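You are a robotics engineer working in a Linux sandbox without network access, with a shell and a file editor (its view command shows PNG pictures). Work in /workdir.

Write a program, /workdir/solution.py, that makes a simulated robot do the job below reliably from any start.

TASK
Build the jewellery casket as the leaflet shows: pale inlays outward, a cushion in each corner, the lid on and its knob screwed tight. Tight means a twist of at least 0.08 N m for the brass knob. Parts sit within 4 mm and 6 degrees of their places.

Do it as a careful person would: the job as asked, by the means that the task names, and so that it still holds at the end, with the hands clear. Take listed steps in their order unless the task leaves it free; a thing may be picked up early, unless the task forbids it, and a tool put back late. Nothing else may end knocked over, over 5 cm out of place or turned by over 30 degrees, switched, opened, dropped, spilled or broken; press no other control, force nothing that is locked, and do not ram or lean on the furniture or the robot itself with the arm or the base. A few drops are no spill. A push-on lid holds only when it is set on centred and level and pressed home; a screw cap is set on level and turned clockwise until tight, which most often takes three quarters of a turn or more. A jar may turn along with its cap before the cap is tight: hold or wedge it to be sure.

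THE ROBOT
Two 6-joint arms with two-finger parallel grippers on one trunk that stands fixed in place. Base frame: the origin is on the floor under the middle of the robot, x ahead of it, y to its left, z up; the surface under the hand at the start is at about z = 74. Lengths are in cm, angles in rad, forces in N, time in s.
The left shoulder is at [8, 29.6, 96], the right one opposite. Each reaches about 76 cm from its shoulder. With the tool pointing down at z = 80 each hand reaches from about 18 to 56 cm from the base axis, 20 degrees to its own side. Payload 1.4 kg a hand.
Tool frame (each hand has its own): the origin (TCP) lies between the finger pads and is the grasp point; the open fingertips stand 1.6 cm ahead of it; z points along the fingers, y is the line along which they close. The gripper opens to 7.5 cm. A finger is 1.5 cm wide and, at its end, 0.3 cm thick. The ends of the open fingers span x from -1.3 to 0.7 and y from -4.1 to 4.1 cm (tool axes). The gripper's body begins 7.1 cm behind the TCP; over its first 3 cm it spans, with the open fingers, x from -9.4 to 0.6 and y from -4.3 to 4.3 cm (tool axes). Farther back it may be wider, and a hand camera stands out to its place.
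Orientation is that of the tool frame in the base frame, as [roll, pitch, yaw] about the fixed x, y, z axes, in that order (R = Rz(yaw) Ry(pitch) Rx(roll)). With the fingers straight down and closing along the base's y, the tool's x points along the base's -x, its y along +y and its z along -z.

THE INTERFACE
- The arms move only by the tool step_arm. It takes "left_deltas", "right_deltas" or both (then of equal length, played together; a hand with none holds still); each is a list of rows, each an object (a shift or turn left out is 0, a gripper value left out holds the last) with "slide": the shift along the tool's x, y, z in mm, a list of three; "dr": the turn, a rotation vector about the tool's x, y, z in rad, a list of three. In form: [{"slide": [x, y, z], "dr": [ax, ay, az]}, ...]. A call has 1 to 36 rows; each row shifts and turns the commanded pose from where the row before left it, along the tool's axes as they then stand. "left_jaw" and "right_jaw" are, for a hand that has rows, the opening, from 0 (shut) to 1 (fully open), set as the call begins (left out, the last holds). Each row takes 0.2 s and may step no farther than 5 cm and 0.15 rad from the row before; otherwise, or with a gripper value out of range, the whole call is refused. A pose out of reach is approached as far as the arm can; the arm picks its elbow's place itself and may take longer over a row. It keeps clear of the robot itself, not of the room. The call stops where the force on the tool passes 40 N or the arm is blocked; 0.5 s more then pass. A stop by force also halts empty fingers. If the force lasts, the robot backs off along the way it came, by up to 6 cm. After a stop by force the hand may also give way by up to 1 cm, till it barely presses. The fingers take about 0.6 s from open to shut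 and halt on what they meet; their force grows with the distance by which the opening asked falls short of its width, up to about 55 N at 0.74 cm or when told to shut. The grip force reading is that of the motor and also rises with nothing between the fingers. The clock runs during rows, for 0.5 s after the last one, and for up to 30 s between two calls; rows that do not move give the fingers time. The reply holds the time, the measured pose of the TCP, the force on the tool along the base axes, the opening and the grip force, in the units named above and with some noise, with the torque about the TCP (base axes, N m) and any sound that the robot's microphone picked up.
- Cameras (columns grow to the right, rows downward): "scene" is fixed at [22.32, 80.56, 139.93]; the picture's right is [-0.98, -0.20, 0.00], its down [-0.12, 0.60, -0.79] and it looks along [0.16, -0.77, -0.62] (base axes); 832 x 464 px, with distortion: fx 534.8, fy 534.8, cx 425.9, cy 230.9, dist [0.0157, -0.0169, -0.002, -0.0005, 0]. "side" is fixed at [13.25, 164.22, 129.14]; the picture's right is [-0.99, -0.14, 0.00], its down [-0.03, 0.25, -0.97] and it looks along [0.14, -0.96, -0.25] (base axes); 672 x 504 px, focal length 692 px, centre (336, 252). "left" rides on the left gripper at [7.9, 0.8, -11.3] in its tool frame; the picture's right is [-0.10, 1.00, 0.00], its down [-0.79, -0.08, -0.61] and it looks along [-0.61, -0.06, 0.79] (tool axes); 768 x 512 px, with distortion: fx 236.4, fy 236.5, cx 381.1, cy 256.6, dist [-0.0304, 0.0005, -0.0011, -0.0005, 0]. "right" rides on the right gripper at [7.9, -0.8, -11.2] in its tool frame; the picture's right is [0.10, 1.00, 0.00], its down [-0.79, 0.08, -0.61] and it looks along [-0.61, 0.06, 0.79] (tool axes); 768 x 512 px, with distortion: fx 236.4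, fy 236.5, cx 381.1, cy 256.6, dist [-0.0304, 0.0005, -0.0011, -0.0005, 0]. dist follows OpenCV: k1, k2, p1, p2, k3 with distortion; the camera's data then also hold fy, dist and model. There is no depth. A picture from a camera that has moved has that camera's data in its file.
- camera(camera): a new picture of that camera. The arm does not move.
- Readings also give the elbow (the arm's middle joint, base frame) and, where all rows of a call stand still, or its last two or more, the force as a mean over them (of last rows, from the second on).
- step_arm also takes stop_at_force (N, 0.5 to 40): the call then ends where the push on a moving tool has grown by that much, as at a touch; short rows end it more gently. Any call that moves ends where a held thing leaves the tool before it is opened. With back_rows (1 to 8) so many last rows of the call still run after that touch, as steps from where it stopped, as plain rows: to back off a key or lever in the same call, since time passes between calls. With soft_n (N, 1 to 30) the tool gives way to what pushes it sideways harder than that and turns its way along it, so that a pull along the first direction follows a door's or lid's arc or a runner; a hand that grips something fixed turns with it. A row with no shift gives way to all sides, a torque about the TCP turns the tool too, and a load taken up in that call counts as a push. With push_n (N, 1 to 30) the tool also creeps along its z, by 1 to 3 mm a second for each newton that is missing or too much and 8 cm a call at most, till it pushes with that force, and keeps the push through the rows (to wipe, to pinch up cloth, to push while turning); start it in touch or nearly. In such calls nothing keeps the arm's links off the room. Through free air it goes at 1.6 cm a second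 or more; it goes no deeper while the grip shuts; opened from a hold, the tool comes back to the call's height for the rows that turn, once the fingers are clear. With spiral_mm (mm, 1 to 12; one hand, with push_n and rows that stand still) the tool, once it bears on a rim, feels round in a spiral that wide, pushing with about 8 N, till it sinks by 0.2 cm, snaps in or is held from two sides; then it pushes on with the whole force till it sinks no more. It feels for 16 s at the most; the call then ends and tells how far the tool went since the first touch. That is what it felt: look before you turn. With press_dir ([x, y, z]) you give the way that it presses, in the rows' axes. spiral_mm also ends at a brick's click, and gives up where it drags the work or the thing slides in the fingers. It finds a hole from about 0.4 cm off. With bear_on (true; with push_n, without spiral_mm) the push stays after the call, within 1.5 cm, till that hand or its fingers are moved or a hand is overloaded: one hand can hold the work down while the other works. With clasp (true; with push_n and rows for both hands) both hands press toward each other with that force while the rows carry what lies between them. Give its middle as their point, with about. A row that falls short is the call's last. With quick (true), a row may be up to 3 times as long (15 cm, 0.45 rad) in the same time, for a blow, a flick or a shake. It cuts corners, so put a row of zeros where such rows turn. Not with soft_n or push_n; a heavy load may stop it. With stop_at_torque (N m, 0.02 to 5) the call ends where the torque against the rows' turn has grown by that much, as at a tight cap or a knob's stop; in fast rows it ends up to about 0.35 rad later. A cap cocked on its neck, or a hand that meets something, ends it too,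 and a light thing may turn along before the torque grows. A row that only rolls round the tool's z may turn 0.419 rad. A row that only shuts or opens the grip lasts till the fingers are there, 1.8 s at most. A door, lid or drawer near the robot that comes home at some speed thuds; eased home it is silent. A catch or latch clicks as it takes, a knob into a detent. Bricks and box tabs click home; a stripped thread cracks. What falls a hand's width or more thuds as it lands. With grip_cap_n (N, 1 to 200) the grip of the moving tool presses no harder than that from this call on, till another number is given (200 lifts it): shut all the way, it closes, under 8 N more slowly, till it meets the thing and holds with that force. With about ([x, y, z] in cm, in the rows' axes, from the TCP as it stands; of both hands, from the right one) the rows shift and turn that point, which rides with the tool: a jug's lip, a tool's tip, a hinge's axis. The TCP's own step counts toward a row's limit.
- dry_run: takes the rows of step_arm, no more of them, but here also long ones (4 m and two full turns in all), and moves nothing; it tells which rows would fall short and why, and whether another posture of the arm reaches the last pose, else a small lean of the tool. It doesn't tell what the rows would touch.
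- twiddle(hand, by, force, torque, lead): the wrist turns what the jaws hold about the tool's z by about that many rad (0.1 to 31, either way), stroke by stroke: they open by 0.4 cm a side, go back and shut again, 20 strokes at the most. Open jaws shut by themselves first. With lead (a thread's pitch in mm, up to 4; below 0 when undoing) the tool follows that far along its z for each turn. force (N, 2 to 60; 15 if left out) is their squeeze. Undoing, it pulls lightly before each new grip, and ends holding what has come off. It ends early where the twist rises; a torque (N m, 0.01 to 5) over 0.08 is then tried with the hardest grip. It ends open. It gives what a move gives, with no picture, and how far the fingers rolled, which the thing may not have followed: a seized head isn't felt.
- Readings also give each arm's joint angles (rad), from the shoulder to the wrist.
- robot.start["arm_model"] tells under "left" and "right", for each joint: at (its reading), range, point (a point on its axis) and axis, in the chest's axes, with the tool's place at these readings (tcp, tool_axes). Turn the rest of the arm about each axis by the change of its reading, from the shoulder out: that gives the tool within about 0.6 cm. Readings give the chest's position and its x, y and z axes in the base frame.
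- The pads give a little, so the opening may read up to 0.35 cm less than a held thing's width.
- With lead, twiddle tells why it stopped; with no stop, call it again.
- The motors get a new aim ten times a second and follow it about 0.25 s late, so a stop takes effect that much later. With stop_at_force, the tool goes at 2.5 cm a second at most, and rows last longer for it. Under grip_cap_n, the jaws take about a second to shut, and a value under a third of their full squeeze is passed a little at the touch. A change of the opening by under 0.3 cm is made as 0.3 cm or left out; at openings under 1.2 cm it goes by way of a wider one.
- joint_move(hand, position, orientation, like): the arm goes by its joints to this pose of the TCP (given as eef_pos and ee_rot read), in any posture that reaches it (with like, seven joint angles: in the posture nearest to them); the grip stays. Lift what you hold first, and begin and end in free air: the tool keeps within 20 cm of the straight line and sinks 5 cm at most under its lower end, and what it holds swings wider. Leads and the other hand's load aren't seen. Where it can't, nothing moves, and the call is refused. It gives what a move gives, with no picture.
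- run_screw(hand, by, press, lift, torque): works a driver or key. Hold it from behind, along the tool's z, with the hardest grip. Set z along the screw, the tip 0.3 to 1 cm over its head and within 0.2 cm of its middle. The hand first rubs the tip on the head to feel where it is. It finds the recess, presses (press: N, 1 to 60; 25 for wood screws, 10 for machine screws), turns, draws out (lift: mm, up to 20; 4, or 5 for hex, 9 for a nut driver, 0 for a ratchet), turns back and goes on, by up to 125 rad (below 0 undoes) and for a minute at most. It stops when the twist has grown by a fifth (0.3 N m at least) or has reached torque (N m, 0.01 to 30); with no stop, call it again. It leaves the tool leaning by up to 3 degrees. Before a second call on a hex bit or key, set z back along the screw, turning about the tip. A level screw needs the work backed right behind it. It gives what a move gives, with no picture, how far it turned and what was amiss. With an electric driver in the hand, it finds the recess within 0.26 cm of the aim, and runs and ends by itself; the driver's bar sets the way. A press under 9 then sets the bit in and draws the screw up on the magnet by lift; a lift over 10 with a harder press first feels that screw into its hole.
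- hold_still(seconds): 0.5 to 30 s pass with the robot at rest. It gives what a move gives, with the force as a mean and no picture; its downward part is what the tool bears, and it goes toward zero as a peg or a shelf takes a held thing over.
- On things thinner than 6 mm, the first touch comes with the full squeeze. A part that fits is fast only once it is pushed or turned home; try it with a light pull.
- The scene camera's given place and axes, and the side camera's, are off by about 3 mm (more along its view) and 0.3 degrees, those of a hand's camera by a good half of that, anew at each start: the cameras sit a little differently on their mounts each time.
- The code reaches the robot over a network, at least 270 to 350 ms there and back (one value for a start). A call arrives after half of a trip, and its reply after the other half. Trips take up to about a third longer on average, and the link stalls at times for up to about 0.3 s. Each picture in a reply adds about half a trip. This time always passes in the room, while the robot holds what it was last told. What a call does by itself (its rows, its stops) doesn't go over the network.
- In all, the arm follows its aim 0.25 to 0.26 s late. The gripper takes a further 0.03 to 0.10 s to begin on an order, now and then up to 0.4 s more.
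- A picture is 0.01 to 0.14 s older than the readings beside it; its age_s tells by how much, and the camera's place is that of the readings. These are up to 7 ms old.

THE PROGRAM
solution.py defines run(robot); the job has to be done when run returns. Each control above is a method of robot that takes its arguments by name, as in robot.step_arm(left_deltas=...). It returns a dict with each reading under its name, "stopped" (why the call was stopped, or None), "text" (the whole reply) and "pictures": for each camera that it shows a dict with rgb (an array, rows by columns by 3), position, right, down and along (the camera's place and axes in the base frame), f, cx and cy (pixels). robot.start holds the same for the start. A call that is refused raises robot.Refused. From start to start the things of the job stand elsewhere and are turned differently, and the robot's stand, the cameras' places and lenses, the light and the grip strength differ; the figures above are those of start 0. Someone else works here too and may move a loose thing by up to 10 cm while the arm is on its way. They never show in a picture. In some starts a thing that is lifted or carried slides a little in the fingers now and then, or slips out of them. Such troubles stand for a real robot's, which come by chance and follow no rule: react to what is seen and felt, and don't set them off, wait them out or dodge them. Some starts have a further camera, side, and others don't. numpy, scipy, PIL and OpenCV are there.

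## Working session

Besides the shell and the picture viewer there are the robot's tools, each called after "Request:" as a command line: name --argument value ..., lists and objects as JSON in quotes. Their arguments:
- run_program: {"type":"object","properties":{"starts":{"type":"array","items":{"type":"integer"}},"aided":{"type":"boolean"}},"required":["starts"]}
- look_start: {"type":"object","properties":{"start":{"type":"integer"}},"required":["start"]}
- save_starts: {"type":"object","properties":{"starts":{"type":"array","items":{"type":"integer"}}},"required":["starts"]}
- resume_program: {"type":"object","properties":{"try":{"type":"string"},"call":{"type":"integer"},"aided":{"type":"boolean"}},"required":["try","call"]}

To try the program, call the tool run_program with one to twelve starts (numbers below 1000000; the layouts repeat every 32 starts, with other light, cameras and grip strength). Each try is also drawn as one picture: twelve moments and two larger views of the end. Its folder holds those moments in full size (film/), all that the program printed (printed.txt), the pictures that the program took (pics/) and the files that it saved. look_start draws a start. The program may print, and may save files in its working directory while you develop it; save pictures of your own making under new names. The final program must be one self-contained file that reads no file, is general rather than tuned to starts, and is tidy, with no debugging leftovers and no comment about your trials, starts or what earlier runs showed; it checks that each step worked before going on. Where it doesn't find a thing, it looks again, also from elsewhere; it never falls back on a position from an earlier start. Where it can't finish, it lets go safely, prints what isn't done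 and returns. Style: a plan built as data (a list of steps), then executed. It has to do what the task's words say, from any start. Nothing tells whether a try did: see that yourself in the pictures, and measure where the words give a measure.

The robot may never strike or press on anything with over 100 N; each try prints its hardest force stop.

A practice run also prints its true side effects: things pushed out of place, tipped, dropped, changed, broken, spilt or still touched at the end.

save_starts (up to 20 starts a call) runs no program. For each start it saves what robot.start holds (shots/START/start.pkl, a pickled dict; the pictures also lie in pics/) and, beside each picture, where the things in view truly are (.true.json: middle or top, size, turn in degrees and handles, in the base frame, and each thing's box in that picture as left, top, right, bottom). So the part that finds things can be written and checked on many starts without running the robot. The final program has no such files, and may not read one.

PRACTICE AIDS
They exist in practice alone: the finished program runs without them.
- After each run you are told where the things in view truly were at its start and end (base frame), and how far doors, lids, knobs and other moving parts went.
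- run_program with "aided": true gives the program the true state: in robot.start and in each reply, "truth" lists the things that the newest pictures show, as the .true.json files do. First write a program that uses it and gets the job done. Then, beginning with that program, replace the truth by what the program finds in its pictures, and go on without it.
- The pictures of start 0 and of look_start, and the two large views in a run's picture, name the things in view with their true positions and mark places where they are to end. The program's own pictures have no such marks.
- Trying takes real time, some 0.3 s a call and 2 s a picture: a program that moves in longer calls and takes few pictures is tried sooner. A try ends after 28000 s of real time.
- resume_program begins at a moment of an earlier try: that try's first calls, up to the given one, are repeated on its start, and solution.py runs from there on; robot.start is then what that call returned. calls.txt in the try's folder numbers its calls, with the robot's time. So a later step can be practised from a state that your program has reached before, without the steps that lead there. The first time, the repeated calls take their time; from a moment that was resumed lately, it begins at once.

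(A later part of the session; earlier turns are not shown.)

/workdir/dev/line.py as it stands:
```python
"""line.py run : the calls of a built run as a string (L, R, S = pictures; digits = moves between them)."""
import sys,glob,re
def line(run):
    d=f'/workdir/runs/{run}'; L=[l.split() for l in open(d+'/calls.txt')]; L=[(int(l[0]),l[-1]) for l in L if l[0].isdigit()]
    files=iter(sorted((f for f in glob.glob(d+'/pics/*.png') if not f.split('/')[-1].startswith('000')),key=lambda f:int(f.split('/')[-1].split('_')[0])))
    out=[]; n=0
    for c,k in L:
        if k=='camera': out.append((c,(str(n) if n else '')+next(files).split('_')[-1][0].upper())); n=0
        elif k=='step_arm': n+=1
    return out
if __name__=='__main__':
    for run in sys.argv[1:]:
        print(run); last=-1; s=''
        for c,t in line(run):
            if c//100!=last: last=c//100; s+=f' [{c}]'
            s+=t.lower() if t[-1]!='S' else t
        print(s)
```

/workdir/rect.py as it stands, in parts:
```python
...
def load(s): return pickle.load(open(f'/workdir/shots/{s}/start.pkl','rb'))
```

```bash
cd /workdir && cat src/hand.py; cat dev/tol050.py | head -40; cat dev/sheet.py
```

```text
from room import *

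# ---------------------------------------------------------------- a hand that sees where it is

CAMERA_PLACE = np.array([7.9, 0.78, -11.22])


class Trouble(Exception):
    """A step went wrong in a way that calls for a new look and another attempt."""
    weight = 1


class Missing(Trouble):
    """A part is not found, or not where a hand can take it."""
    weight = 2


class Replan(Trouble):
    """Nothing went wrong, but the step has to be planned anew."""
    weight = 0.25


class Unreachable(Replan):
    """A move was not begun, since the arm could not make it."""


class Hand(Arm):
    """An arm with its camera and what it holds (held, at grip in the tool frame)."""

    def __init__(self, robot, side, world):
        super().__init__(robot, side)
        self.world, self.held, self.grip, self.taken_from = world, None, None, None
        self.sense, picture = 1 if side == 'left' else -1, robot.start['pictures'][side]
        told = View(picture).told
        self.told_mount = frame(CAMERA_PLACE * (1, self.sense, 1), self.chain.forward(self.q)[:3, :3].T @ told[:3, :3])
        self.mount, self.open_pictures = self.told_mount, []
        self.misreadings, self.bite, self.stickiness = [], BITE.copy(), 0.004
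        world.hands.append(self)
        self.catch_up(told)
        self.fit_mount(picture)

    def fit_mount(self, picture):
        """Finds how the camera truly sits from the open fingers, which stay sharp in the mean of the first pictures."""
        if self.gap > 7.4 and len(self.open_pictures) < 5:
            self.open_pictures.append(picture['rgb'])
            view = View({**picture, 'rgb': np.mean(self.open_pictures, 0)})
            view.T, root = self.told_mount, np.diag(np.repeat([1 / 0.15, 1 / 0.003], 3))
            share, _ = align_edges(view, [view], finger_edges, root, (7, 5, 3, 2), self.told_mount)
            if share > 0.5:
                self.mount = view.T
            note('mount', self.side, share, twist(self.told_mount, view.T) * MM)  # dev

    def reaches(self, q, margin=0.04):
        limits = self.chain.limits
        return q[2] > 0.2 + 2 * margin and (q > limits[:, 0] + margin).all() and (q < limits[:, 1] - margin).all()

    def lowest(self, T):
        """Height of the lowest point of the hand and what it holds."""
        P = hand_corners(self.gap)
        if self.held:
            P = np.vstack([P, apply(self.grip, grid(*self.held.shape.bounds.T))])
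        return apply(T, P)[:, 2].min()

    def raised(self, T, height=None):
        """T lifted till all is above that height or the ceiling, and leant as far as it takes to stay within reach."""
        height = self.world.ceiling() if height is None else height
        for _ in range(40):
            T = shifted(T, max(0, height - self.lowest(T)) * Z)
            q = self.joints_for(T)
            if q[2] > 0.33 and q[3] < self.chain.limits[3, 1] - 0.06:
                break
            T = twisted(T, np.r_[0, 0, 0, -0.02 * rz(q[0])[:, 1]])
        return T

    def held_off(self, command):
        """The command, moved forward if it leads a little too near to the robot's body to be played."""
        T = self.chain.forward(command)
        lacking = 0.25 - body_distance(T, self.gap)
        return self.chain.inverse(shifted(T, lacking * X)) if 0 < lacking < 1 else command

    def commands(self, poses):
        """Joint commands that take the tool through true poses, leading every joint by its friction.

        Also gives the joints at the end, and the way that each turned last.
        """
        q, slack, way, commands = self.q, self.slack, np.zeros(6), []
        last = ([self.tool] + poses)[-2]
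        if (np.array(apart(last, poses[-1])) > (0.5, 0.03)).any():
            poses = poses[:-1] + [twisted(last, twist(last, poses[-1]) * f) for f in (0.7, 0.92, 1)]
        for T in poses:
            new = self.joints_for(T, np.clip(slack + (self.joints_for(T, slack) - q) / BACKLASH, -1, 1))
            if not self.reaches(new, 0.01):
                raise Unreachable(f'the {self.side} arm cannot reach that far')
            slack, way = np.clip(slack + (new - q) / BACKLASH, -1, 1), np.clip(way + (new - q) / 0.002, -1, 1)
            q = new
            commands.append(q + self.lead(q, way))
        slight = len(poses) < 12 and apart(self.tool, poses[-1])[0] < 3 and body_distance(poses[-1]) > 5
        if not slight and not self.permits([self.held_off(command) for command in commands]):
            raise Unreachable(f'the {self.side} arm would not be let there')
        return commands, q, way

    def follow(self, poses, free=True, **options):
        """Takes the tool through true poses; where it is free it must arrive, and is left at ease."""
        commands, q, way = self.commands(poses)
        self.play(commands + free * [commands[-1], q + self.lead(q, 0.5 * way)], **options)
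        note('follow', self.side, len(poses), 'q err', ((self.q - q) * 1e3).round(), q=q, got=self.q, way=way, F=self.force)  # dev
        if free and self.short_of(q, 0.8, 0.035):
            way = np.clip((q - self.q) / 0.005, -1, 1)
            self.play([q + self.lead(q, share * way) for share in (1, 1, 1, 0.5)])
            note('made up', ((self.q - q) * 1e3).round())  # dev
        if free and self.short_of(q, 1.8, 0.06):
            self.drift = 1
            raise Trouble(f'the {self.side} arm did not arrive')

    def short_of(self, q, distance, angle):
        return (np.array(apart(self.chain.forward(self.q), self.chain.forward(q))) > (distance, angle)).any()

    def play(self, commands, **options):
        stopped = self.send([self.held_off(command) for command in commands], **options)
        if stopped:
            raise Trouble(f'the {self.side} arm was stopped: {stopped}')

    def go(self, goal, step=1.5, **options):
        """Moves the tool along a straight line."""
        self.follow(between(self.tool, goal, step), **options)

    def route(self, goal, height=None):
        """Poses up, across above everything on the table, and down to the goal."""
        here = self.tool
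        A, B = self.raised(here, height), self.raised(goal, height)
        a, b = self.joints_for(A), self.joints_for(B)
        n = int(max(apart(A, B)[0] / 3, np.abs(b - a).max() / 0.11)) + 2
        across = [self.raised(self.calibration.tool(a + (b - a) * f, self.slack), height)
                  for f in np.interp(np.arange(1, n), (0, 1, n - 1, n), (0, 0.4 / n, 1 - 0.4 / n, 1))]
        for k, T in enumerate(across):
            while body_distance(across[k]) < min(2.5, max(body_distance(A), body_distance(B))):
                across[k] = self.raised(shifted(across[k], 0.3 * X), height)
        up = between(here, A, 1.2) if A[2, 3] > here[2, 3] else []
        down = between(B, goal, 1.2) if B[2, 3] > goal[2, 3] + 0.1 else []
        return [self.raised(T, 0) for T in up + across + [B] + down]

    def travel(self, goal, height=None, **options):
        self.follow(self.route(goal, height), **options)

    def rise(self, height=None):
        """Lifts the hand straight up, clear of everything."""
        poses = [self.raised(T, 0) for T in between(self.tool, self.raised(self.tool, height), 0.8)]
        self.follow(poses, free=False)
        self.rebase(if_astray=True)

    def catch_up(self, told):
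        """Takes in a slip of the joints since the last reading, which the camera's told place shows."""
        T = told @ inv(self.told_mount)
        self.misreadings.append(T[:3, 3] - self.chain.forward(self.q)[:3, 3])
        usual = np.median(self.misreadings, 0)
        if len(self.misreadings) > 3 and np.linalg.norm(self.misreadings[-1] - usual) > 0.09:
            note('slipped', self.side, 10 * (self.misreadings[-1] - usual))  # dev
            self.turn_to(self.chain.inverse(shifted(T, -usual)))

    def look(self, learn=True):
        """Takes a picture and finds from the bench in it where the tool truly is."""
        world, picture = self.world, self.robot.camera(camera=self.side)['pictures'][self.side]
        view = View(picture)
        self.catch_up(view.told)
        self.fit_mount(picture)
        guess = self.tool
        view.T = guess @ self.mount
        view.mask_out([apply(guess, P) for P in gripper_solids(self.gap)], 9)
        if self.held:
            self.held.T = guess @ self.grip
        firm = [b for b in world.bodies if b.firm]
        sights = len(self.calibration.sights)
        for rough in (False, True) if sights > 1 else (True,):
            view.T = guess @ self.mount
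            if rough:
                aim_roughly(view, world.bodies)
            sigma = [1, 1, 1, 0.1, 0.1, 0.1] if rough or sights < 4 else [0.4, 0.4, 0.4, 0.02, 0.02, 0.02]
            share, count = align(view, [view], world.bodies, firm, sigma, (24, 12, 6, 3, 2) if rough else (10, 5, 3, 2))
            view.sure = share > 0.5 and count > 60
            if view.sure:
                break
        if not view.sure:
            view.T = guess @ self.mount
        view.tool = view.T @ inv(self.mount)
        if self.held:
            self.held.T = view.tool @ self.grip
        if view.sure and learn:
            self.calibration.learn(self.q, self.slack, view.tool)
        note('look', self.side, round(share, 2), count, twist(guess, view.tool) * MM, view=view)  # dev
        return view

    def solids(self):
        """The corners of the convex pieces of the whole arm."""
        points, ball = self.chain.joints(self.q)[0], 4.2 * unit(grid(*[(-1, 0, 1)] * 3))
        links = [np.vstack([a + ball, b + ball]) for a, b in zip(points[1:4], points[2:5])]
        return links + [apply(self.tool, P) for P in gripper_solids(self.gap) + [grid(*bounds.T) for bounds in HOUSING[1:]]]

    def overview(self, aligned=True):
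        """A picture from the fixed camera, with both arms masked."""
        world = self.world
        view = View(self.robot.camera(camera='scene')['pictures']['scene'])
        view.T = view.told if world.scene is None else world.scene
        view.mask_out([P for hand in world.hands for P in hand.solids()], 3)
        if not aligned:
            note('scene', view=view)  # dev
            return view
        firm = [b for b in world.bodies if b.firm]
        for reaches in ((4, 2), (10, 6, 3, 2))[world.scene is None:]:
            share, _ = align(view, [view], world.bodies, firm, [1, 1, 1, 0.01, 0.01, 0.01], reaches)
            if share > 0.6:
                break
        world.scene = view.T
        note('scene', round(share, 2), view=view)  # dev
        return view

    def nudge(self, goal, rider=np.eye(4), within=0.03, length=0., landing=True):
        """Brings a frame that rides with the tool over the goal, by jolts of the joints that rub least.

        For a landing it aims so that the shoulder's swing will set the frame down on the goal.
        """
        weight = np.array([100, 100, 0, 10, 10, max(40, 100 * length)])
        log = []  # dev
        for k in range(16):
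            J, miss = self.chain.jacobian(self.q, rider[:3, 3]), twist(self.tool @ rider, goal)
            if landing and miss[2] > -0.25:
                self.swing(0.65 + miss[2], rider)
                log.append('^')  # dev
                continue
            slope = landing * J[:2, 1] / J[2, 1]
            miss[:2], J[:2] = miss[:2] - slope * miss[2], J[:2] - slope[:, None] * J[2]
            off = np.hypot(*miss[:2]) + 0.7 * max(length, 0.4) * abs(miss[5])
            log.append(round(off * 10, 1))  # dev
            if off < within * (1 + k / 12):
                break
            if off > 2.5:
                raise Trouble(f'the {self.side} hand does not come where it is sent')
            A = np.vstack([J[:, LIGHT] * weight[:, None], np.diag([1500, 100, 100, 100])])
            turn = np.linalg.lstsq(A, np.r_[miss * weight, np.zeros(4)], rcond=None)[0]
            way = np.sign(turn) * (np.abs(turn) * np.linalg.norm(A[:6], axis=0) > 40 * within)
            turn = np.abs(turn) + (1 - way * self.slack[LIGHT]) * PLAY[LIGHT]
            before, ease, jolt = self.q, self.command.copy(), np.zeros(6)
            ease[LIGHT] = (self.q + self.lead(self.q, 0))[LIGHT]
            jolt[LIGHT] = way * (self.bite + np.minimum(turn / JOLT_SHARE, turn + 0.016))
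            self.play([ease + jolt, ease + jolt * np.minimum(1, np.bincount(LIGHT, 0.7 * turn) / (np.abs(jolt) + 1e-9))])
            short = (turn - way * (self.q - before)[LIGHT]) * np.abs(way) * (turn < 0.012)
            self.bite = (self.bite + np.clip(0.5 * short, -0.002, 0.002)).clip(BITE - 0.008, BITE + 0.012)
            NOTES.append((STATE['calls'], ('jolt',), dict(side=self.side, q=before, way=way, turn=turn, jolt=jolt, got=self.q - before)))  # dev
        note('nudged', *log, 'hover', -10 * miss[2])  # dev

    def swing(self, rise, rider):
        """Swings the shoulder alone, so far as takes the rider up by that much; after a rise it is left at ease."""
        turn, before = rise / self.chain.jacobian(self.q, rider[:3, 3])[2, 1], self.q[1]
        commands = np.tile(self.command, (8, 1))
        commands[:, 1] = before + self.lead(self.q, np.sign(turn))[1] + np.minimum(np.arange(8) / 4, 1) * turn
        commands[:, 1] -= self.stickiness * (rise > 0)
        commands[-1, 1] = before + turn + self.lead(self.q, 0)[1]
        self.play(commands[:8 if rise > 0 else 6])
        if rise > 0:
            self.stickiness = np.clip(self.stickiness + 0.4 * (self.q[1] - before - turn), -0.004, 0.02)

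    def relax(self):
        """Takes all push off the joints."""
        self.play([self.q + self.lead(self.q, 0)])

    def set_jaw(self, opening, force=200):
        """Opens or shuts the fingers and waits till they are there."""
        stopped = self.send([self.command] * (7 if force < 200 else 4), jaw=opening, grip_cap_n=force)
        if stopped or self.gap > opening + 0.15 and self.squeeze < 0.6 * min(force, 40) or self.gap < opening - 0.3:
            self.play([self.command] * 6, jaw=opening)
        note('jaw', opening, force, '->', self.gap, self.squeeze)  # dev

    def hold(self, body, grip):
        self.held, self.grip, self.load = body, grip, 0.006 * body.shape.volume * Z
        body.firm, self.taken_from = False, body.T

    def let_go(self, opening):
        """Opens the fingers, with the arm at ease."""
        self.held.T = self.tool @ self.grip
        self.held, self.load = None, np.zeros(3)
        self.relax()
        self.set_jaw(opening)
import numpy as np
R={
7008:dict(p=[(39.4,18.1,90),(50.6,2.0,-91),(50.7,18.0,0),(39.3,2.1,180)],L=[(39.3,10.1,-90),(50.7,10.0,90)],s=[(45.0,2.1,-1),(45.1,18.1,179)],d=[(45,10,-90)],x=[(45,7.5,0),(45,12.7,0)],c=[(42.4,4.7,180),(42.1,15.5,0),(47.6,4.7,0),(47.8,15.2,-4)],l=[(45,10.1,-92)]),
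7010:dict(p=[(52.3,14.7,3),(41.9,-1.9,-177),(41,14.1,93),(53.2,-1.3,-88)],L=[(41.4,6.2,-87),(52.8,6.7,93)],s=[(47.5,-1.6,3),(46.7,14.4,-177)],d=[(47.1,6.4,-87)],x=[(47,9,3),(47.3,3.8,3)],c=[(43.9,11.7,5),(50.2,1.1,-178),(44.5,1,-86),(49.5,11.6,-178)],l=[(47.1,6.4,-89)]),
7011:dict(p=[(43.2,8.7,88),(42.7,-7.3,179),(54,-7.6,-92),(54.4,8.4,-1)],L=[(42.9,.8,-92),(54.2,.4,89)],s=[(48.4,-7.5,-2),(48.9,8.6,178)],d=[(48.6,.5,-92)],x=[(48.6,-2.1,-2),(48.7,3.2,-2)],c=[(51.3,5.9,178),(51,-4.9,-92),(46,6.1,-1),(45.4,-4.7,-89)],l=[(48.5,.5,-93)]),
7013:dict(p=[(64.2,-12.6,-90),(64.4,3.4,0),(53,3.5,89),(52.9,-12.6,179)],L=[(53,-4.6,-90),(64.3,-4.6,89)],s=[(58.5,-12.6,0),(58.8,3.5,179)],d=[(58.6,-4.5,-91)],x=[(58.6,-7.2,0),(58.7,-2,0)],c=[(61.1,-9.9,178),(61.5,.8,-88),(55.7,-9.8,1),(56.1,.7,-1)],l=[(58.6,-4.5,-93)]),
7014:dict(p=[(50.7,8,0),(39.4,8.1,89),(50.6,-8.1,-91),(39.3,-8,180)],L=[(39.3,.1,-90),(50.7,-.1,90)],s=[(45,8,179),(44.9,-8,-1)],d=[(45,0,-90)],x=[(45,-2.6,-1),(45,2.6,-1)],c=[(47.6,-5,-91),(42,-5.3,178),(42.1,5.4,-92),(47.4,5.4,90)],l=[(45,0,-93)]),
7018:dict(p=[(64,-16.8,-91),(52.7,-16.7,-180),(52.9,-.7,88),(64.1,-.8,2)],L=[(52.8,-8.7,-91),(64.1,-8.9,89)],s=[(58.3,-16.8,-1),(58.5,-.8,179)],d=[(58.3,-8.7,-91)],x=[(58.3,-6.2,-2),(58.3,-11.3,-1)],c=[(60.9,-14,1),(55.7,-3.5,-1),(60.9,-3.4,-2),(55.3,-14,-90)],l=[(58.5,-8.8,-90)]),
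7021:dict(p=[(60.6,-19.1,-92),(60.9,-3.1,-1),(49.2,-18.9,179),(49.6,-2.8,88)],L=[(49.4,-10.8,-91),(60.8,-11.1,89)],s=[(55.3,-3,178),(54.9,-19,-2)],d=[(55.1,-11,-91)],x=[(55,-13.6,-1),(55.1,-8.4,-1)],c=[(57.8,-5.6,-92),(57.6,-16.4,-94),(52.3,-5.8,178),(52.2,-16.3,-178)],l=[(55.1,-11,-93)]),
7024:dict(p=[(54.1,8.6,0),(53.9,-7.4,-91),(42.5,-7.2,180),(42.7,8.8,89)],L=[(42.6,.8,-91),(54,.6,89)],s=[(48.1,-7.3,-1),(48.4,8.7,179)],d=[(48.3,.7,-91)],x=[(48.3,-1.9,-1),(48.3,3.3,-1)],c=[(50.8,-4.6,177),(45.7,6.2,1),(51.3,5.9,176),(45.4,-4.7,90)],l=[(48.3,.7,-93)]),
7029:dict(p=[(54.1,8.5,0),(42.8,-7.5,-180),(54.1,-7.5,-90),(42.8,8.5,90)],L=[(42.8,.5,-90),(54.1,.5,90)],s=[(48.4,-7.5,0),(48.5,8.5,-180)],d=[(48.4,.5,-90)],x=[(48.5,-2.1,0),(48.4,3.1,0)],c=[(51,5.9,87),(50.9,-4.9,87),(45.7,5.7,-86),(45.6,-4.9,-2)],l=[(48.5,.5,-91)]),
7030:dict(p=[(50.7,18,0),(39.3,18.1,90),(39.3,2,180),(50.6,2,-91)],L=[(50.6,9.9,90),(39.3,10.1,-90)],s=[(44.9,2,0),(45,18,180)],d=[(44.9,10,-90)],x=[(44.9,12.7,-1),(44.9,7.5,-1)],c=[(42.1,15.5,179),(47.7,4.8,-89),(47.6,15.4,93),(42.3,4.7,2)],l=[(45,10,-92)]),
7033:dict(p=[(52.4,13.2,90),(63.9,-2.7,-90),(52.5,-2.8,-179),(63.7,13.3,1)],L=[(63.8,5.2,90),(52.5,5.2,-90)],s=[(58.1,-2.8,0),(58.1,13.2,-180)],d=[(58.1,5.2,-90)],x=[(58.1,2.7,0),(58.1,7.8,0)],c=[(55.1,10.4,3),(55.2,.1,-1),(60.6,10.6,91),(61.1,0,-90)],l=[(58.2,5.2,-92)]),
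7036:dict(p=[(47.5,-3,-180),(47.5,13,89),(58.8,13,0),(58.8,-3,-90)],L=[(47.5,5.1,-90),(58.8,4.9,90)],s=[(53.1,-3,0),(53.2,13,180)],d=[(53.1,5,-90)],x=[(53.1,7.6,0),(53.1,2.4,-1)],c=[(56,-.1,177),(50.5,-.4,-90),(50.4,10.2,90),(55.6,10.4,88)],l=[(53.2,5,-92)]),
}
seat=dict(p=(5.6,8),L=(5.6,0),s=(0,8),d=(0,0),x=(0,2.6),c=(2.725,5.225),l=(0,0))
def check(st,r):
    P=np.array(r['p']+r['L']+r['s'])[:,:2]; c=P.mean(0); Q=P-c
    ref=np.array([np.sign(q)*seat[k] for k in 'pLs' for q in np.array(r[k])[:,:2]-c])
    a=np.arctan2((ref[:,0]*Q[:,1]-ref[:,1]*Q[:,0]).sum(),(ref*Q).sum()); Rm=np.array([[np.cos(a),-np.sin(a)],[np.sin(a),np.cos(a)]]); out=[]
    for k,v in r.items():
        v=np.array(v,float); q=(v[:,:2]-c)@Rm; off=np.linalg.norm(q-np.sign(q)*seat[k],axis=1)*10; y=v[:,2]-np.degrees(a)
        if k=='p': y=y-np.where(q[:,1]>0,np.where(q[:,0]>0,0,90),np.where(q[:,0]>0,-90,180)); m=360
        elif k=='L': y=y-90*np.sign(q[:,0]); m=360
        elif k=='s': y=y-180*(q[:,1]>0); m=360
        elif k in 'dl': y=y+90; m=180
        else: m=90 if k=='c' else 180
        y=(y+m/2)%m-m/2; out.append(f'{k}:{off.max():.1f}mm/{np.abs(y).max():.1f}')
    print(st,f'yaw {np.degrees(a):4.1f}',*out)
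if __name__=='__main__':
    for st,r in R.items(): check(st,r)
"""sheet.py run cam x y z half_cm ncols calls... : crops of the pictures nearest to those calls, about a point."""
import sys,glob,json,numpy as np,cv2
run,cam=sys.argv[1:3]; P=np.array(list(map(float,sys.argv[3:6]))); half=float(sys.argv[6]); nc=int(sys.argv[7])
d=f'/workdir/runs/{run}'
cams=[int(l.split()[0]) for l in open(d+'/calls.txt') if l.split()[-1]=='camera']
files=sorted((f for f in glob.glob(d+'/pics/*.png') if not f.split('/')[-1].startswith('000')),key=lambda f:int(f.split('/')[-1].split('_')[0]))
pics=[(c,f) for c,f in zip(cams,files) if f.endswith(cam+'.png')]
pics.sort(); sel=[]
for a in sys.argv[8:]:
    if ':' in a:
        lo,hi=map(int,a.split(':')); sel+=[p for p in pics if lo<=p[0]<=hi]
    else: sel.append(min(pics,key=lambda p:abs(p[0]-int(a))))
S=1260//nc; tiles=[]
for c,f in sel:
    j=json.load(open(f[:-3]+'json')); im=cv2.imread(f); v=P-j['position']; z=max(v@j['along'],3)
    u=j['cx']+j['f']*(v@j['right'])/z; w=j['cy']+j['f']*(v@j['down'])/z; r=j['f']*half/z
    M=np.array([[S/2/r,0,S/2-u*S/2/r],[0,S/2/r,S/2-w*S/2/r]]); t=cv2.warpAffine(im,M,(S,S),flags=cv2.INTER_CUBIC)
    t=(255*(t/255.)**0.7).astype(np.uint8); cv2.putText(t,str(c),(3,14),0,0.5,(0,255,255),1); tiles.append(t)
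while len(tiles)%nc: tiles.append(np.zeros((S,S,3),np.uint8))
cv2.imwrite('/workdir/v/a.png',np.vstack([np.hstack(tiles[i:i+nc]) for i in range(0,len(tiles),nc)])); print(len(sel))
```

```bash
cd /workdir && cat runs/051_start8009/printed.txt; cat runs/051_start8001/printed.txt; cat runs/051_start8011/printed.txt; sed -n 1225,1295p runs/051_start8009/calls.txt | cut -c1-200
```

```text
Setback in "secure post": the post is not where it was seen.
Setback in "fit knob": the right arm was stopped: stopped in row 9 (right hand): the held thing left the tool; the commanded pose is now the measured one.
Setback in "fit knob": the knob has slipped from the fingers.
Setback in "fit knob": no knob is found that a hand can bring to its place.
Setback in "fit knob": no knob is found that a hand can bring to its place.
Setback in "fit knob": no knob is found that a hand can bring to its place.
Setback in "fit knob": no knob is found that a hand can bring to its place.
Stopped, since no knob is found that a hand can bring to its place. Not done: fit knob, tighten knob, fit lid with knob, push_back mat
Setback in "fit long panel": the long panel does not go in.
Setback in "clear mat": the cushion is not where it was seen.
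1225 2111.0 s step_arm
1226 2113.1 s step_arm
1227 2114.2 s step_arm
1228 2114.6 s camera
1229 2116.7 s step_arm
1230 2118.2 s step_arm
1231 2118.6 s dry_run
1232 2121.5 s step_arm
1233 2121.8 s camera
1234 2122.6 s camera
1235 2123.4 s dry_run
1236 2127.3 s step_arm
1237 2127.6 s camera
1238 2128.4 s camera
1239 2130.8 s step_arm
1240 2131.1 s camera
1241 2131.9 s camera
1242 2133.7 s step_arm
1243 2135.0 s step_arm
1244 2137.1 s step_arm
1245 2137.5 s camera
1246 2139.8 s step_arm
1247 2141.2 s step_arm
1248 2141.5 s camera
1249 2142.9 s step_arm
1250 2144.8 s step_arm
1251 2146.8 s step_arm
1252 2147.2 s camera
1253 2147.9 s camera
1254 2152.2 s joint_move
1255 2154.5 s step_arm
1256 2154.9 s dry_run
1257 2159.9 s step_arm
1258 2160.3 s camera
1259 2161.1 s dry_run
1260 2164.2 s step_arm
1261 2164.5 s camera
1262 2165.3 s dry_run
1263 2167.6 s step_arm
1264 2168.8 s step_arm
1265 2169.2 s camera
1266 2172.5 s step_arm
1267 2172.9 s dry_run
1268 2174.5 s step_arm
1269 2174.9 s dry_run
1270 2178.4 s step_arm
1271 2180.5 s step_arm
1272 2181.7 s joint_move
1273 2183.5 s step_arm
1274 2184.6 s step_arm
1275 2185.0 s dry_run
1276 2188.5 s step_arm
1277 2188.8 s camera
1278 2189.6 s dry_run
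1279 2192.9 s step_arm
1280 2193.2 s camera
1281 2194.1 s dry_run
1282 2198.3 s step_arm
1283 2198.7 s camera
1284 2199.4 s dry_run
1285 2205.0 s step_arm
1286 2205.4 s camera
1287 2206.2 s dry_run
1288 2210.7 s step_arm
1289 2211.1 s camera
1290 2211.9 s dry_run
1291 2216.8 s step_arm
1292 2217.3 s dry_run
1293 2221.3 s step_arm
1294 2221.7 s camera
1295 2222.5 s dry_run
```

```bash
cd /workdir && python dev/line.py 051_start8009 | tail -5 | cut -c1-600; ls runs/051_start8009; ls runs/051_start8009/film; sed -n 296,342p src/work.py; cat src/plan.py | sed -n 1,80p
```

```text
051_start8009
 [1]S2S1r1r1r1r2l1l1l1l1S1r1r1r1r2l1l1l1l2l1l2S1r1r1r1r2l1l1l1l [103]2l2S1r1r1r1r2l1l1l1l2l2S1r1r1r1r2l1l1l1l2l1l1l3lS1lS1lS [200]8l2l3lS1l1l2S1r1r1r1r2l1l1l1l2l1l2l3lS2lS7lS5r1r2r3rS [300]1rS6rS2r1r1r3rS1rS1rS11r5r7r1r3rS1r1r3r1r2r3rS1rS1rS [404]7r2r3rS1r1r4l1l1l3lS1lS1lS3l5l2l3lS1l1l2l1l2l2l1l3l3lS1lS [500]1lS8l12l14l4l3lS1l1l3l1l1l3lS1lS1lS4l10l4l [603]3lS1l1l3l1l1l3lS1lS1lS5l7l5l3lS1l1l3l1l1l3lS1lS1lS8l [714]18l5l3lS1l1l3l1l2l3lS1lS1lS10l5l5l3lS1l1l3l1l [802]2l3lS1lS1lS8l2lS8l11l4l2l2lS1l3l2l4l3lS1l1l3l1l1l [904]3lS1lS1lS11l5l3lS1l1l4r1r2r3rS1rS1rS8r1r3r1r2r [1002]3rS1rS14rS2r1r2r3rS1rS6rS
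calls.txt
film
film.png
pics
printed.txt
solution.py
00_0s.png
01_595s.png
02_1043s.png
03_1314s.png
04_1597s.png
05_1743s.png
06_1870s.png
07_2006s.png
08_2148s.png
09_2309s.png
10_2487s.png
11_2667s.png
    hand.go(shifted(T, 0.5 * Z) @ inv(hand.grip), step=0.4)
    hand.nudge(T, hand.grip, 0.2)
    hand.swing(-height(hand, T) - 0.2, hand.grip)


def outward(world, seat):
    """The way from a seat toward its corner of the casket."""
    return world.S[:3, :3] @ unit(np.sign(apply(inv(world.S), seat[:3, 3]) * (1, 1, 0)))


def lower_cushion(hand, seat):
    """Brings the held cushion down between the walls of its corner, as deep as the fingers can follow."""
    out = outward(hand.world, seat)
    hand.travel(shifted(seat, (PANEL_TALL + 1.2) * Z - 0.28 * out) @ inv(hand.grip))
    fit_held(hand, IN_HAND)
    hand.go(shifted(seat, (DIVIDER_TALL + 0.7) * Z - 0.2 * out) @ inv(hand.grip), step=0.4, free=False)
    fit_held(hand, IN_HAND)
    hand.nudge(shifted(seat, (0.07, 0.12 * out[1], DIVIDER_TALL)), hand.grip, 0.05)
    hand.swing(RIM_Z - 0.35 - apply(hand.tool, hand_corners(hand.gap))[:, 2].min(), hand.grip)
    note('dropping', twist(seat, hand.tool @ hand.grip) * MM, out)  # dev


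def press(hand, body, point, depth=0.9):
    """Pushes shut fingers down on a point of a part, aiming so much deeper; gives how high over it they stay."""
    def awkwardness(T):
        effort = strain(hand, T) + strain(hand, hand.raised(T, clear)) + 12 * (1 + T[2, 2]) + apart(hand.tool, T)[1]
        return effort + 20 * max(0, 0.4 - hand.world.room(T, 0, 0, others)[0]) if effort < np.inf else effort

    others, clear = hand.world.cloud(point, [body], 20), max(hand.lowest(hand.tool), hand.world.ceiling())
    T = min(pinches([point + 0.8 * Z], range(-180, 180, 20), range(0, 41, 10), (0.1, 0, 1.6)), key=awkwardness)
    hand.travel(hand.raised(T, clear), clear, jaw=0, grip_cap_n=8)
    hand.look()
    hand.go(shifted(T, -(0.8 + depth) * Z), step=0.4, free=False)
    high = hand.lowest(hand.look(learn=False).tool) - point[2]
    note('pressed', body.name, depth, high * 10, twist(T, hand.tool)[:2] * 10, hand.force, 'pitch', np.arccos(-T[2, 2]) / DEG)  # dev
    hand.rise()
    return high


def press_home(hand, body, seat):
    """Presses a post or a board down, and feels whether it stands as high as it should."""
    high = press(hand, body, apply(seat, body.shape.bounds[1, 2] * Z))
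    if high > 0.3:
        body.T = shifted(seat, high * Z)
        raise Trouble(f'the {body.name} has not gone all the way down')
    if high < -0.55 and body.merit < 0.1:
        hand.world.bodies.remove(body)
from dataclasses import dataclass, replace
from scipy.optimize import linear_sum_assignment
from hand import *

# ---------------------------------------------------------------- the kinds of parts


@dataclass
class Kind:
    """How one kind of part is held and where it goes."""
    shape: Shape
    seats: list       # its places in the bench frame
    turns: int        # in how many ways, turned about z, it sits alike
    pinches: list     # tool poses in its own frame
    width: float      # between the fingers
    opening: float    # of the fingers as they come and go
    gates: list       # height above the seat at which it enters, the parts that take it there, and where
    force: float = 200
    thin: bool = False

    def fits(self, gap):
        """Whether fingers that stand so far apart can be holding it."""
        return max(0.8 * self.width - 0.25, 0.15) < gap < self.width + 0.6


def pinches(places, yaws, pitches, pad=(0, 0, 1.0)):
    """Tool poses that bring a point of the pads to those places, leant about the closing line."""
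    return [frame(place, downward(yaw * DEG, pitch * DEG)) @ frame(-np.array(pad))
            for place in places for yaw in yaws for pitch in pitches]


def both_ways(*angles):
    return [sense * angle for sense in (-1, 1) for angle in angles]


def board(shape, seats, turns, offsets, depth, host, *more_gates):
    """A panel or divider: pinched by its faces near the top and let down into grooves at both ends."""
    thick, long, tall = shape.bounds[1]
    return Kind(shape, [frame((x, y, FLOOR_Z), rz(yaw * DEG)) for x, y, yaw in seats], turns,
                pinches([(0, y, tall - depth) for y in offsets], (-90, 90), range(-30, 41, 10)), 2 * thick,
                2 * thick + 1.6, [(PANEL_TALL, host, [(0, -long), (0, long)]), *more_gates], thin=True)


PAD = frame(1.0 * Z)
SQUARE, ROUND = range(0, 360, 90), range(0, 360, 30)
BY_THE_KNOB = pinches([1.85 * Z], ROUND, range(0, 41, 10), (0, 0, 1.1))
KINDS = {
    'post': Kind(POST, [frame((a * HOLE_X, b * HOLE_Y, FLOOR_Z - TENON_TALL), rz(k * np.pi / 2))
                        for k, (a, b) in enumerate(CORNERS)], 1,
                 pinches([(POST_TALL - 2.2) * Z], SQUARE, range(-30, 41, 5))
                 + pinches([(POST_TALL - 1.6) * Z], SQUARE, both_ways(45, 50, 55, 60, *range(65, 136, 10)), (0, 0, 1.45))
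                 + pinches([(POST_TALL - 1.3) * Z], SQUARE, (-30, -15), (0.7, 0, 1.3))
                 + pinches([3.6 * Z], SQUARE, both_ways(90), (0, 0, 2.0))
                 + pinches([2.5 * Z], SQUARE, both_ways(*range(100, 131, 5)), (0, 0, 1.45)),
                 2 * POST_HALF, 3.3, [(TENON_TALL, None, [])]),
    'long panel': board(LONG_PANEL, [(HOLE_X, 0, 180), (-HOLE_X, 0, 0)], 1, (-4, 0, 4), 1.3, 'post'),
    'short panel': board(SHORT_PANEL, [(0, -HOLE_Y, 90), (0, HOLE_Y, -90)], 1, (-2, 0, 2), 1.3, 'post'),
    'long divider': board(LONG_DIVIDER, [(0, 0, 0)], 2, (-4.4, 0, 4.4), 0.9, 'short panel'),
    'cross divider': board(CROSS_DIVIDER, [(0, -SLOT_Y, 90), (0, SLOT_Y, 90)], 2, (-2.6, -1.5, 1.5, 2.6), 0.8,
                           'long panel', (DIVIDER_TALL, 'long divider', [(0, 0)])),
    'cushion': Kind(CUSHION, [frame((a * 2.7, b * 5.22, FLOOR_Z)) for a, b in CORNERS], 4,
                    pinches([(CUSHION_TALL - 0.6) * Z], SQUARE, range(-30, 41, 10), (0, 0, 1.35))
                    + pinches([(CUSHION_TALL - 0.6) * Z], SQUARE, (-35, -20), (1.1, 0, 1.35)),
                    4.3, 6.2, [(2.9, None, [])], force=8),
    'lid': Kind(LID, [frame(LID_Z * Z)], 2,
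                [H for pitch in range(0, 41, 5) for H in
                 pinches([(LID_TOP + 0.1 + 0.004 * pitch) * Z], ROUND, [pitch], (min(0.025 * pitch, 0.5), 0, 1.6))],
                0.44, 2.0, [(LID_PLUG, 'post', [(a * HOLE_X, b * HOLE_Y) for a, b in CORNERS])]),
    'knob': Kind(KNOB, [frame((LID_Z + LID_TOP) * Z)], 12,
                 BY_THE_KNOB + pinches([1.8 * Z], (0, 180), both_ways(45, 50, 55, 60, 70, 80, 90), (0, 0, 1.1)),
                 2.4, 3.8, [(STUD_TOP - LID_TOP, 'lid', [(0, 0)])], force=20),
}
KINDS['lid with knob'] = replace(KINDS['lid'], pinches=[frame(LID_TOP * Z) @ H for H in BY_THE_KNOB],
                                 width=2.4, opening=3.8, force=25)
# How a fallen post is taken that lies too far off and too much askew to be taken by its sides.
ENDWISE = replace(KINDS['post'], width=POST_TALL, opening=7.5, force=20,
                  pinches=[frame(POST_TALL / 2 * Z, rz(angle * DEG) @ rx(np.pi / 2)) @ H for angle in SQUARE
                           for H in pinches([0 * Z], (0, 180), range(0, 46, 5), (0.1, 0, 1.35))])
```

```bash
cd /workdir && python - <<'E'
import glob,json,numpy as np,cv2
d='/workdir/runs/051_start8009'
cams=[int(l.split()[0]) for l in open(d+'/calls.txt') if l.split()[-1]=='camera']
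files=sorted((f for f in glob.glob(d+'/pics/*.png') if not f.split('/')[-1].startswith('000')),key=lambda f:int(f.split('/')[-1].split('_')[0]))
pics=[(c,f) for c,f in zip(cams,files) if 1195<=c<=1270]
for c,f in pics:
    j=json.load(open(f[:-3]+'json')); print(c,f.split('/')[-1],np.round(j['position'],1),np.round(j['along'],2))
E
```

```text
1197 1236_left.png [40.3  7.4 92.6] [ 0.13 -0.66 -0.74]
1209 1248_left.png [42.2  1.2 95.8] [-0.34 -0.57 -0.75]
1212 1251_left.png [48.4  1.2 97. ] [-0.42 -0.26 -0.87]
1220 1259_right.png [ 40.7 -35.2  95. ] [ 0.6  0.4 -0.7]
1223 1262_right.png [ 40.8 -35.5  89.8] [ 0.6  0.4 -0.7]
1228 1268_right.png [ 40.8 -35.3  89.4] [ 0.6   0.4  -0.69]
1233 1273_right.png [ 40.9 -35.4  96.2] [ 0.59  0.4  -0.7 ]
1234 1274_scene.png [ 74.7 -58.9 150.1] [-0.4   0.51 -0.77]
1237 1277_right.png [ 37.1 -10.2  96.3] [ 0.6   0.4  -0.69]
1238 1278_scene.png [ 74.7 -58.9 150.1] [-0.4   0.51 -0.77]
1240 1280_right.png [ 37.2 -10.4  95.3] [ 0.61  0.39 -0.69]
1241 1281_scene.png [ 74.7 -58.9 150.1] [-0.4   0.51 -0.77]
1245 1285_right.png [ 37.1 -10.4  94.5] [ 0.6   0.38 -0.7 ]
1248 1288_right.png [ 36.9 -10.4  94.1] [ 0.61  0.39 -0.69]
1252 1292_right.png [ 37.  -10.4  96.8] [ 0.61  0.39 -0.69]
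1253 1293_scene.png [ 74.7 -58.9 150.1] [-0.4   0.51 -0.77]
1258 1298_right.png [ 16.2 -41.9  97.8] [ 0.58  0.04 -0.81]
1261 1301_right.png [ 16.  -41.7  90.4] [ 0.58  0.04 -0.81]
1265 1305_right.png [ 15.9 -41.9  88.4] [ 0.58  0.04 -0.81]
```

```bash
cd /workdir && python - <<'E'
import cv2,numpy as np
d='runs/051_start8009/pics/'
n=['1262_right','1268_right','1273_right','1277_right','1280_right','1285_right','1288_right','1292_right','1298_right','1301_right','1305_right','1293_scene']
T=[]
for k in n:
    im=cv2.imread(d+k+'.png')
    im=cv2.resize(im,(500,333)) if 'scene' in k or k[:4] in('1298',) else cv2.resize(im[130:450,150:630],(500,333))
    im=(255*(im/255.)**0.7).astype(np.uint8); cv2.putText(im,k,(3,14),0,0.5,(0,255,255),1); T.append(im)
cv2.imwrite('v/a.png',np.vstack([np.hstack(T[i:i+3]) for i in range(0,12,3)]))
E
```

```text
(no output)
```

View /workdir/v/a.png

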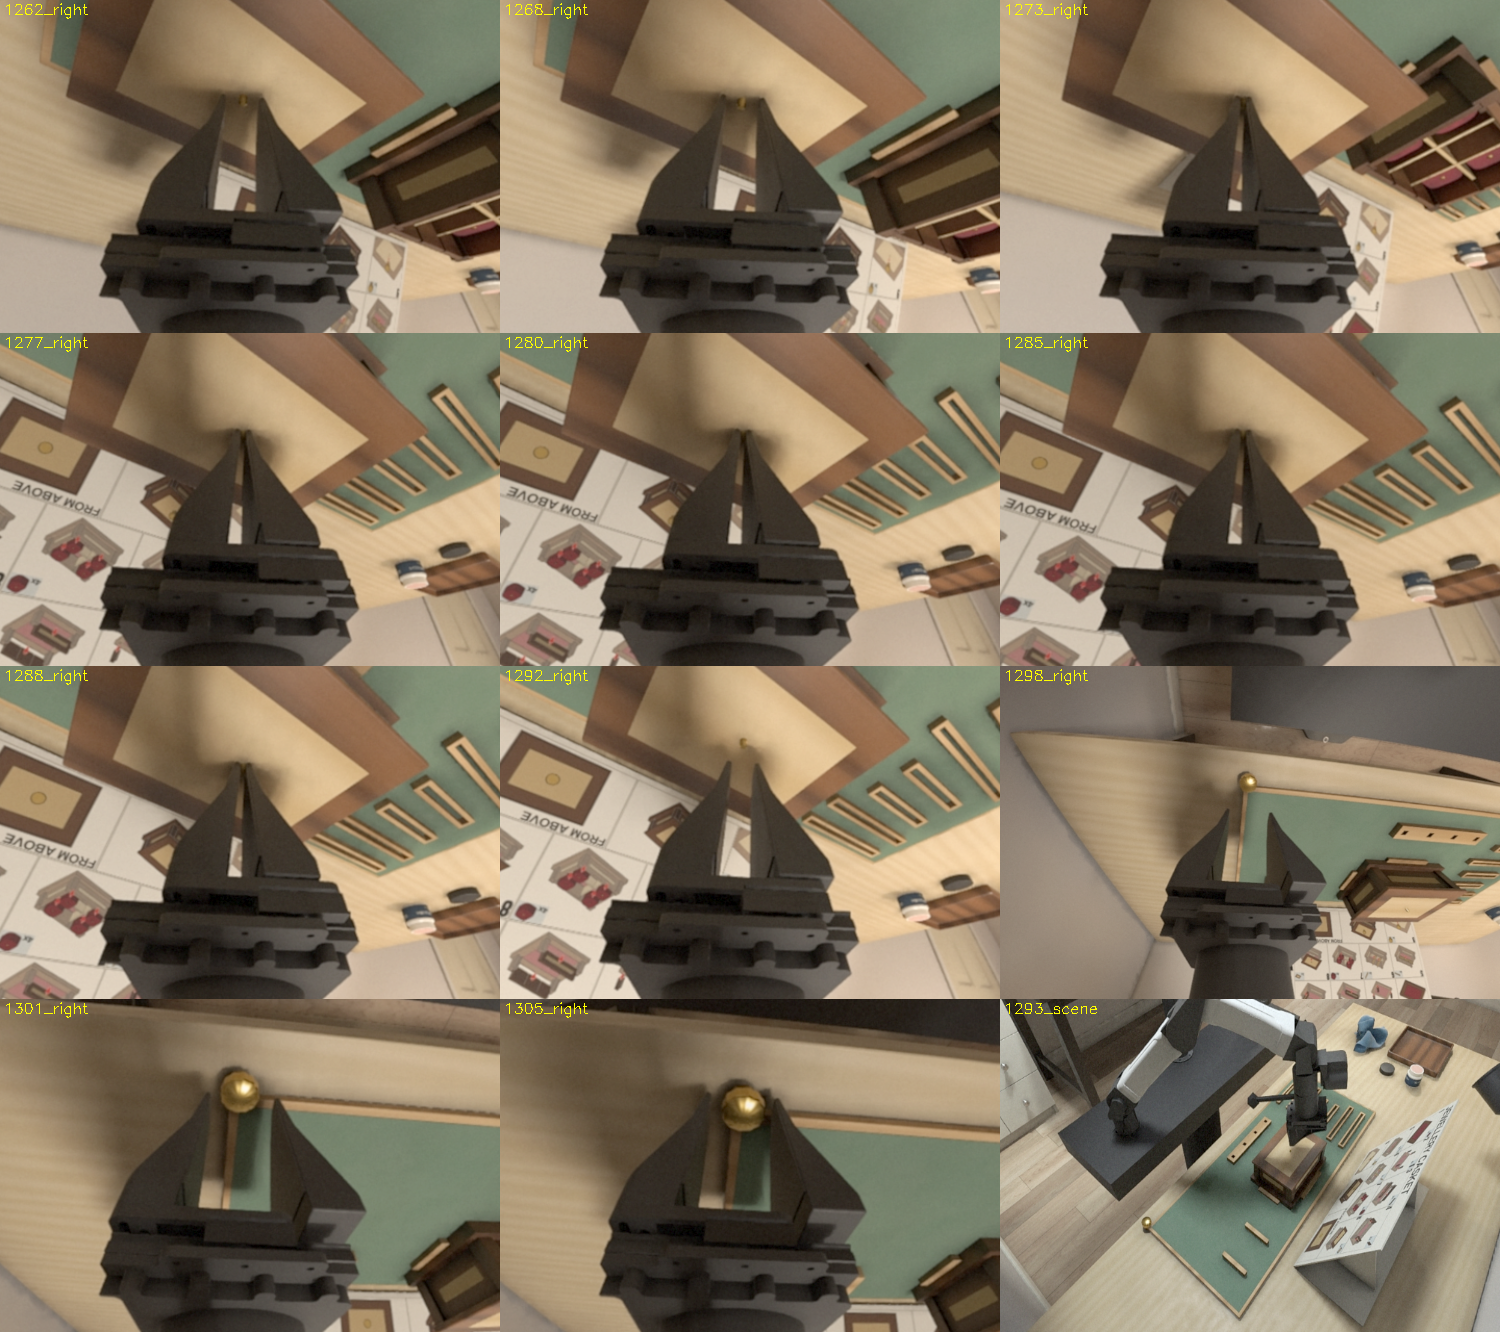

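```bash
cd /workdir && python - <<'E'
import cv2,numpy as np,glob,json
d='runs/051_start8009/pics/'
fs=sorted(glob.glob(d+'13[0-3]*.png'))
for f in fs:
    j=json.load(open(f[:-3]+'json')); print(f.split('/')[-1],np.round(j['position'],1),np.round(j['along'],2))
n=[f for f in fs if int(f.split('/')[-1][:4])>=1305][:6]
T=[]
for k in n:
    im=cv2.resize(cv2.imread(k),(750,500))
    im=(255*(im/255.)**0.7).astype(np.uint8); cv2.putText(im,k[-15:],(3,14),0,0.5,(0,255,255),1); T.append(im)
cv2.imwrite('v/a.png',np.vstack([np.hstack(T[i:i+2]) for i in range(0,6,2)]))
E
cat runs/051_start8009/pics/1305_right.json
```

```text
1301_right.png [ 16.  -41.7  90.4] [ 0.58  0.04 -0.81]
1305_right.png [ 15.9 -41.9  88.4] [ 0.58  0.04 -0.81]
1317_scene.png [ 74.7 -58.9 150.1] [-0.4   0.51 -0.77]
1320_right.png [ 23.4 -27.4 109.4] [ 0.59  0.04 -0.81]
1323_right.png [ 34.8 -36.8 104.2] [ 0.09  0.59 -0.81]
1326_right.png [ 21.8  -7.  103.6] [ 0.72 -0.16 -0.68]
1329_right.png [ 35.4 -15.2 102.7] [ 0.29  0.59 -0.75]
1334_left.png [ 22.7  17.4 108.7] [ 0.63 -0.1  -0.77]
1337_left.png [ 34.   26.8 103.3] [ 0.14 -0.65 -0.75]
133_scene.png [ 74.7 -58.9 150.1] [-0.4   0.51 -0.77]
{"position": [15.93, -41.92, 88.43], "right": [-0.073, 0.9973, -0.0039], "down": [0.81, 0.0615, 0.5831], "along": [0.5818, 0.0394, -0.8123], "f": 236.4, "cx": 381.1, "cy": 256.6, "fy": 236.5, "dist": [-0.0304, 0.0005, -0.0011, -0.0005, 0], "model": "radial", "age_s": 0.023}Traceback (most recent call last):
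  File "<stdin>", line 6, in <module>
ValueError: invalid literal for int() with base 10: '133_'
```

View /workdir/v/a.png

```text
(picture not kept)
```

```bash
cd /workdir && python - <<'E'
import cv2,numpy as np,glob,json
d='runs/051_start8009/pics/'
fs=sorted(glob.glob(d+'*_scene.png'),key=lambda f:int(f.split('/')[-1].split('_')[0]))
print([f.split('/')[-1].split('_')[0] for f in fs])
num=lambda f:int(f.split('/')[-1].split('_')[0])
sel=[fs[0]]+[min(fs,key=lambda f:abs(num(f)-c)) for c in (130,170,230,280,1293,1317)]+[d+'1320_right.png']
T=[]
for k in sel:
    im=cv2.resize(cv2.imread(k),(750,418))
    im=(255*(im/255.)**0.8).astype(np.uint8); cv2.putText(im,k[-15:],(3,14),0,0.5,(0,255,255),1); T.append(im)
cv2.imwrite('v/a.png',np.vstack([np.hstack(T[i:i+2]) for i in range(0,8,2)]))
E
```

```text
['000', '001', '007', '047', '092', '133', '172', '217', '221', '224', '242', '251', '296', '301', '311', '333', '337', '346', '362', '366', '369', '404', '426', '430', '433', '450', '473', '477', '480', '499', '532', '536', '539', '588', '609', '613', '616', '643', '664', '668', '671', '697', '718', '722', '725', '765', '787', '791', '794', '823', '847', '851', '854', '867', '900', '921', '944', '948', '951', '975', '1002', '1006', '1009', '1042', '1046', '1063', '1080', '1084', '1093', '1111', '1115', '1118', '1153', '1157', '1160', '1197', '1201', '1204', '1274', '1278', '1281', '1293', '1317', '1346', '1376', '1405', '1435', '1464', '1494', '1523']
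```

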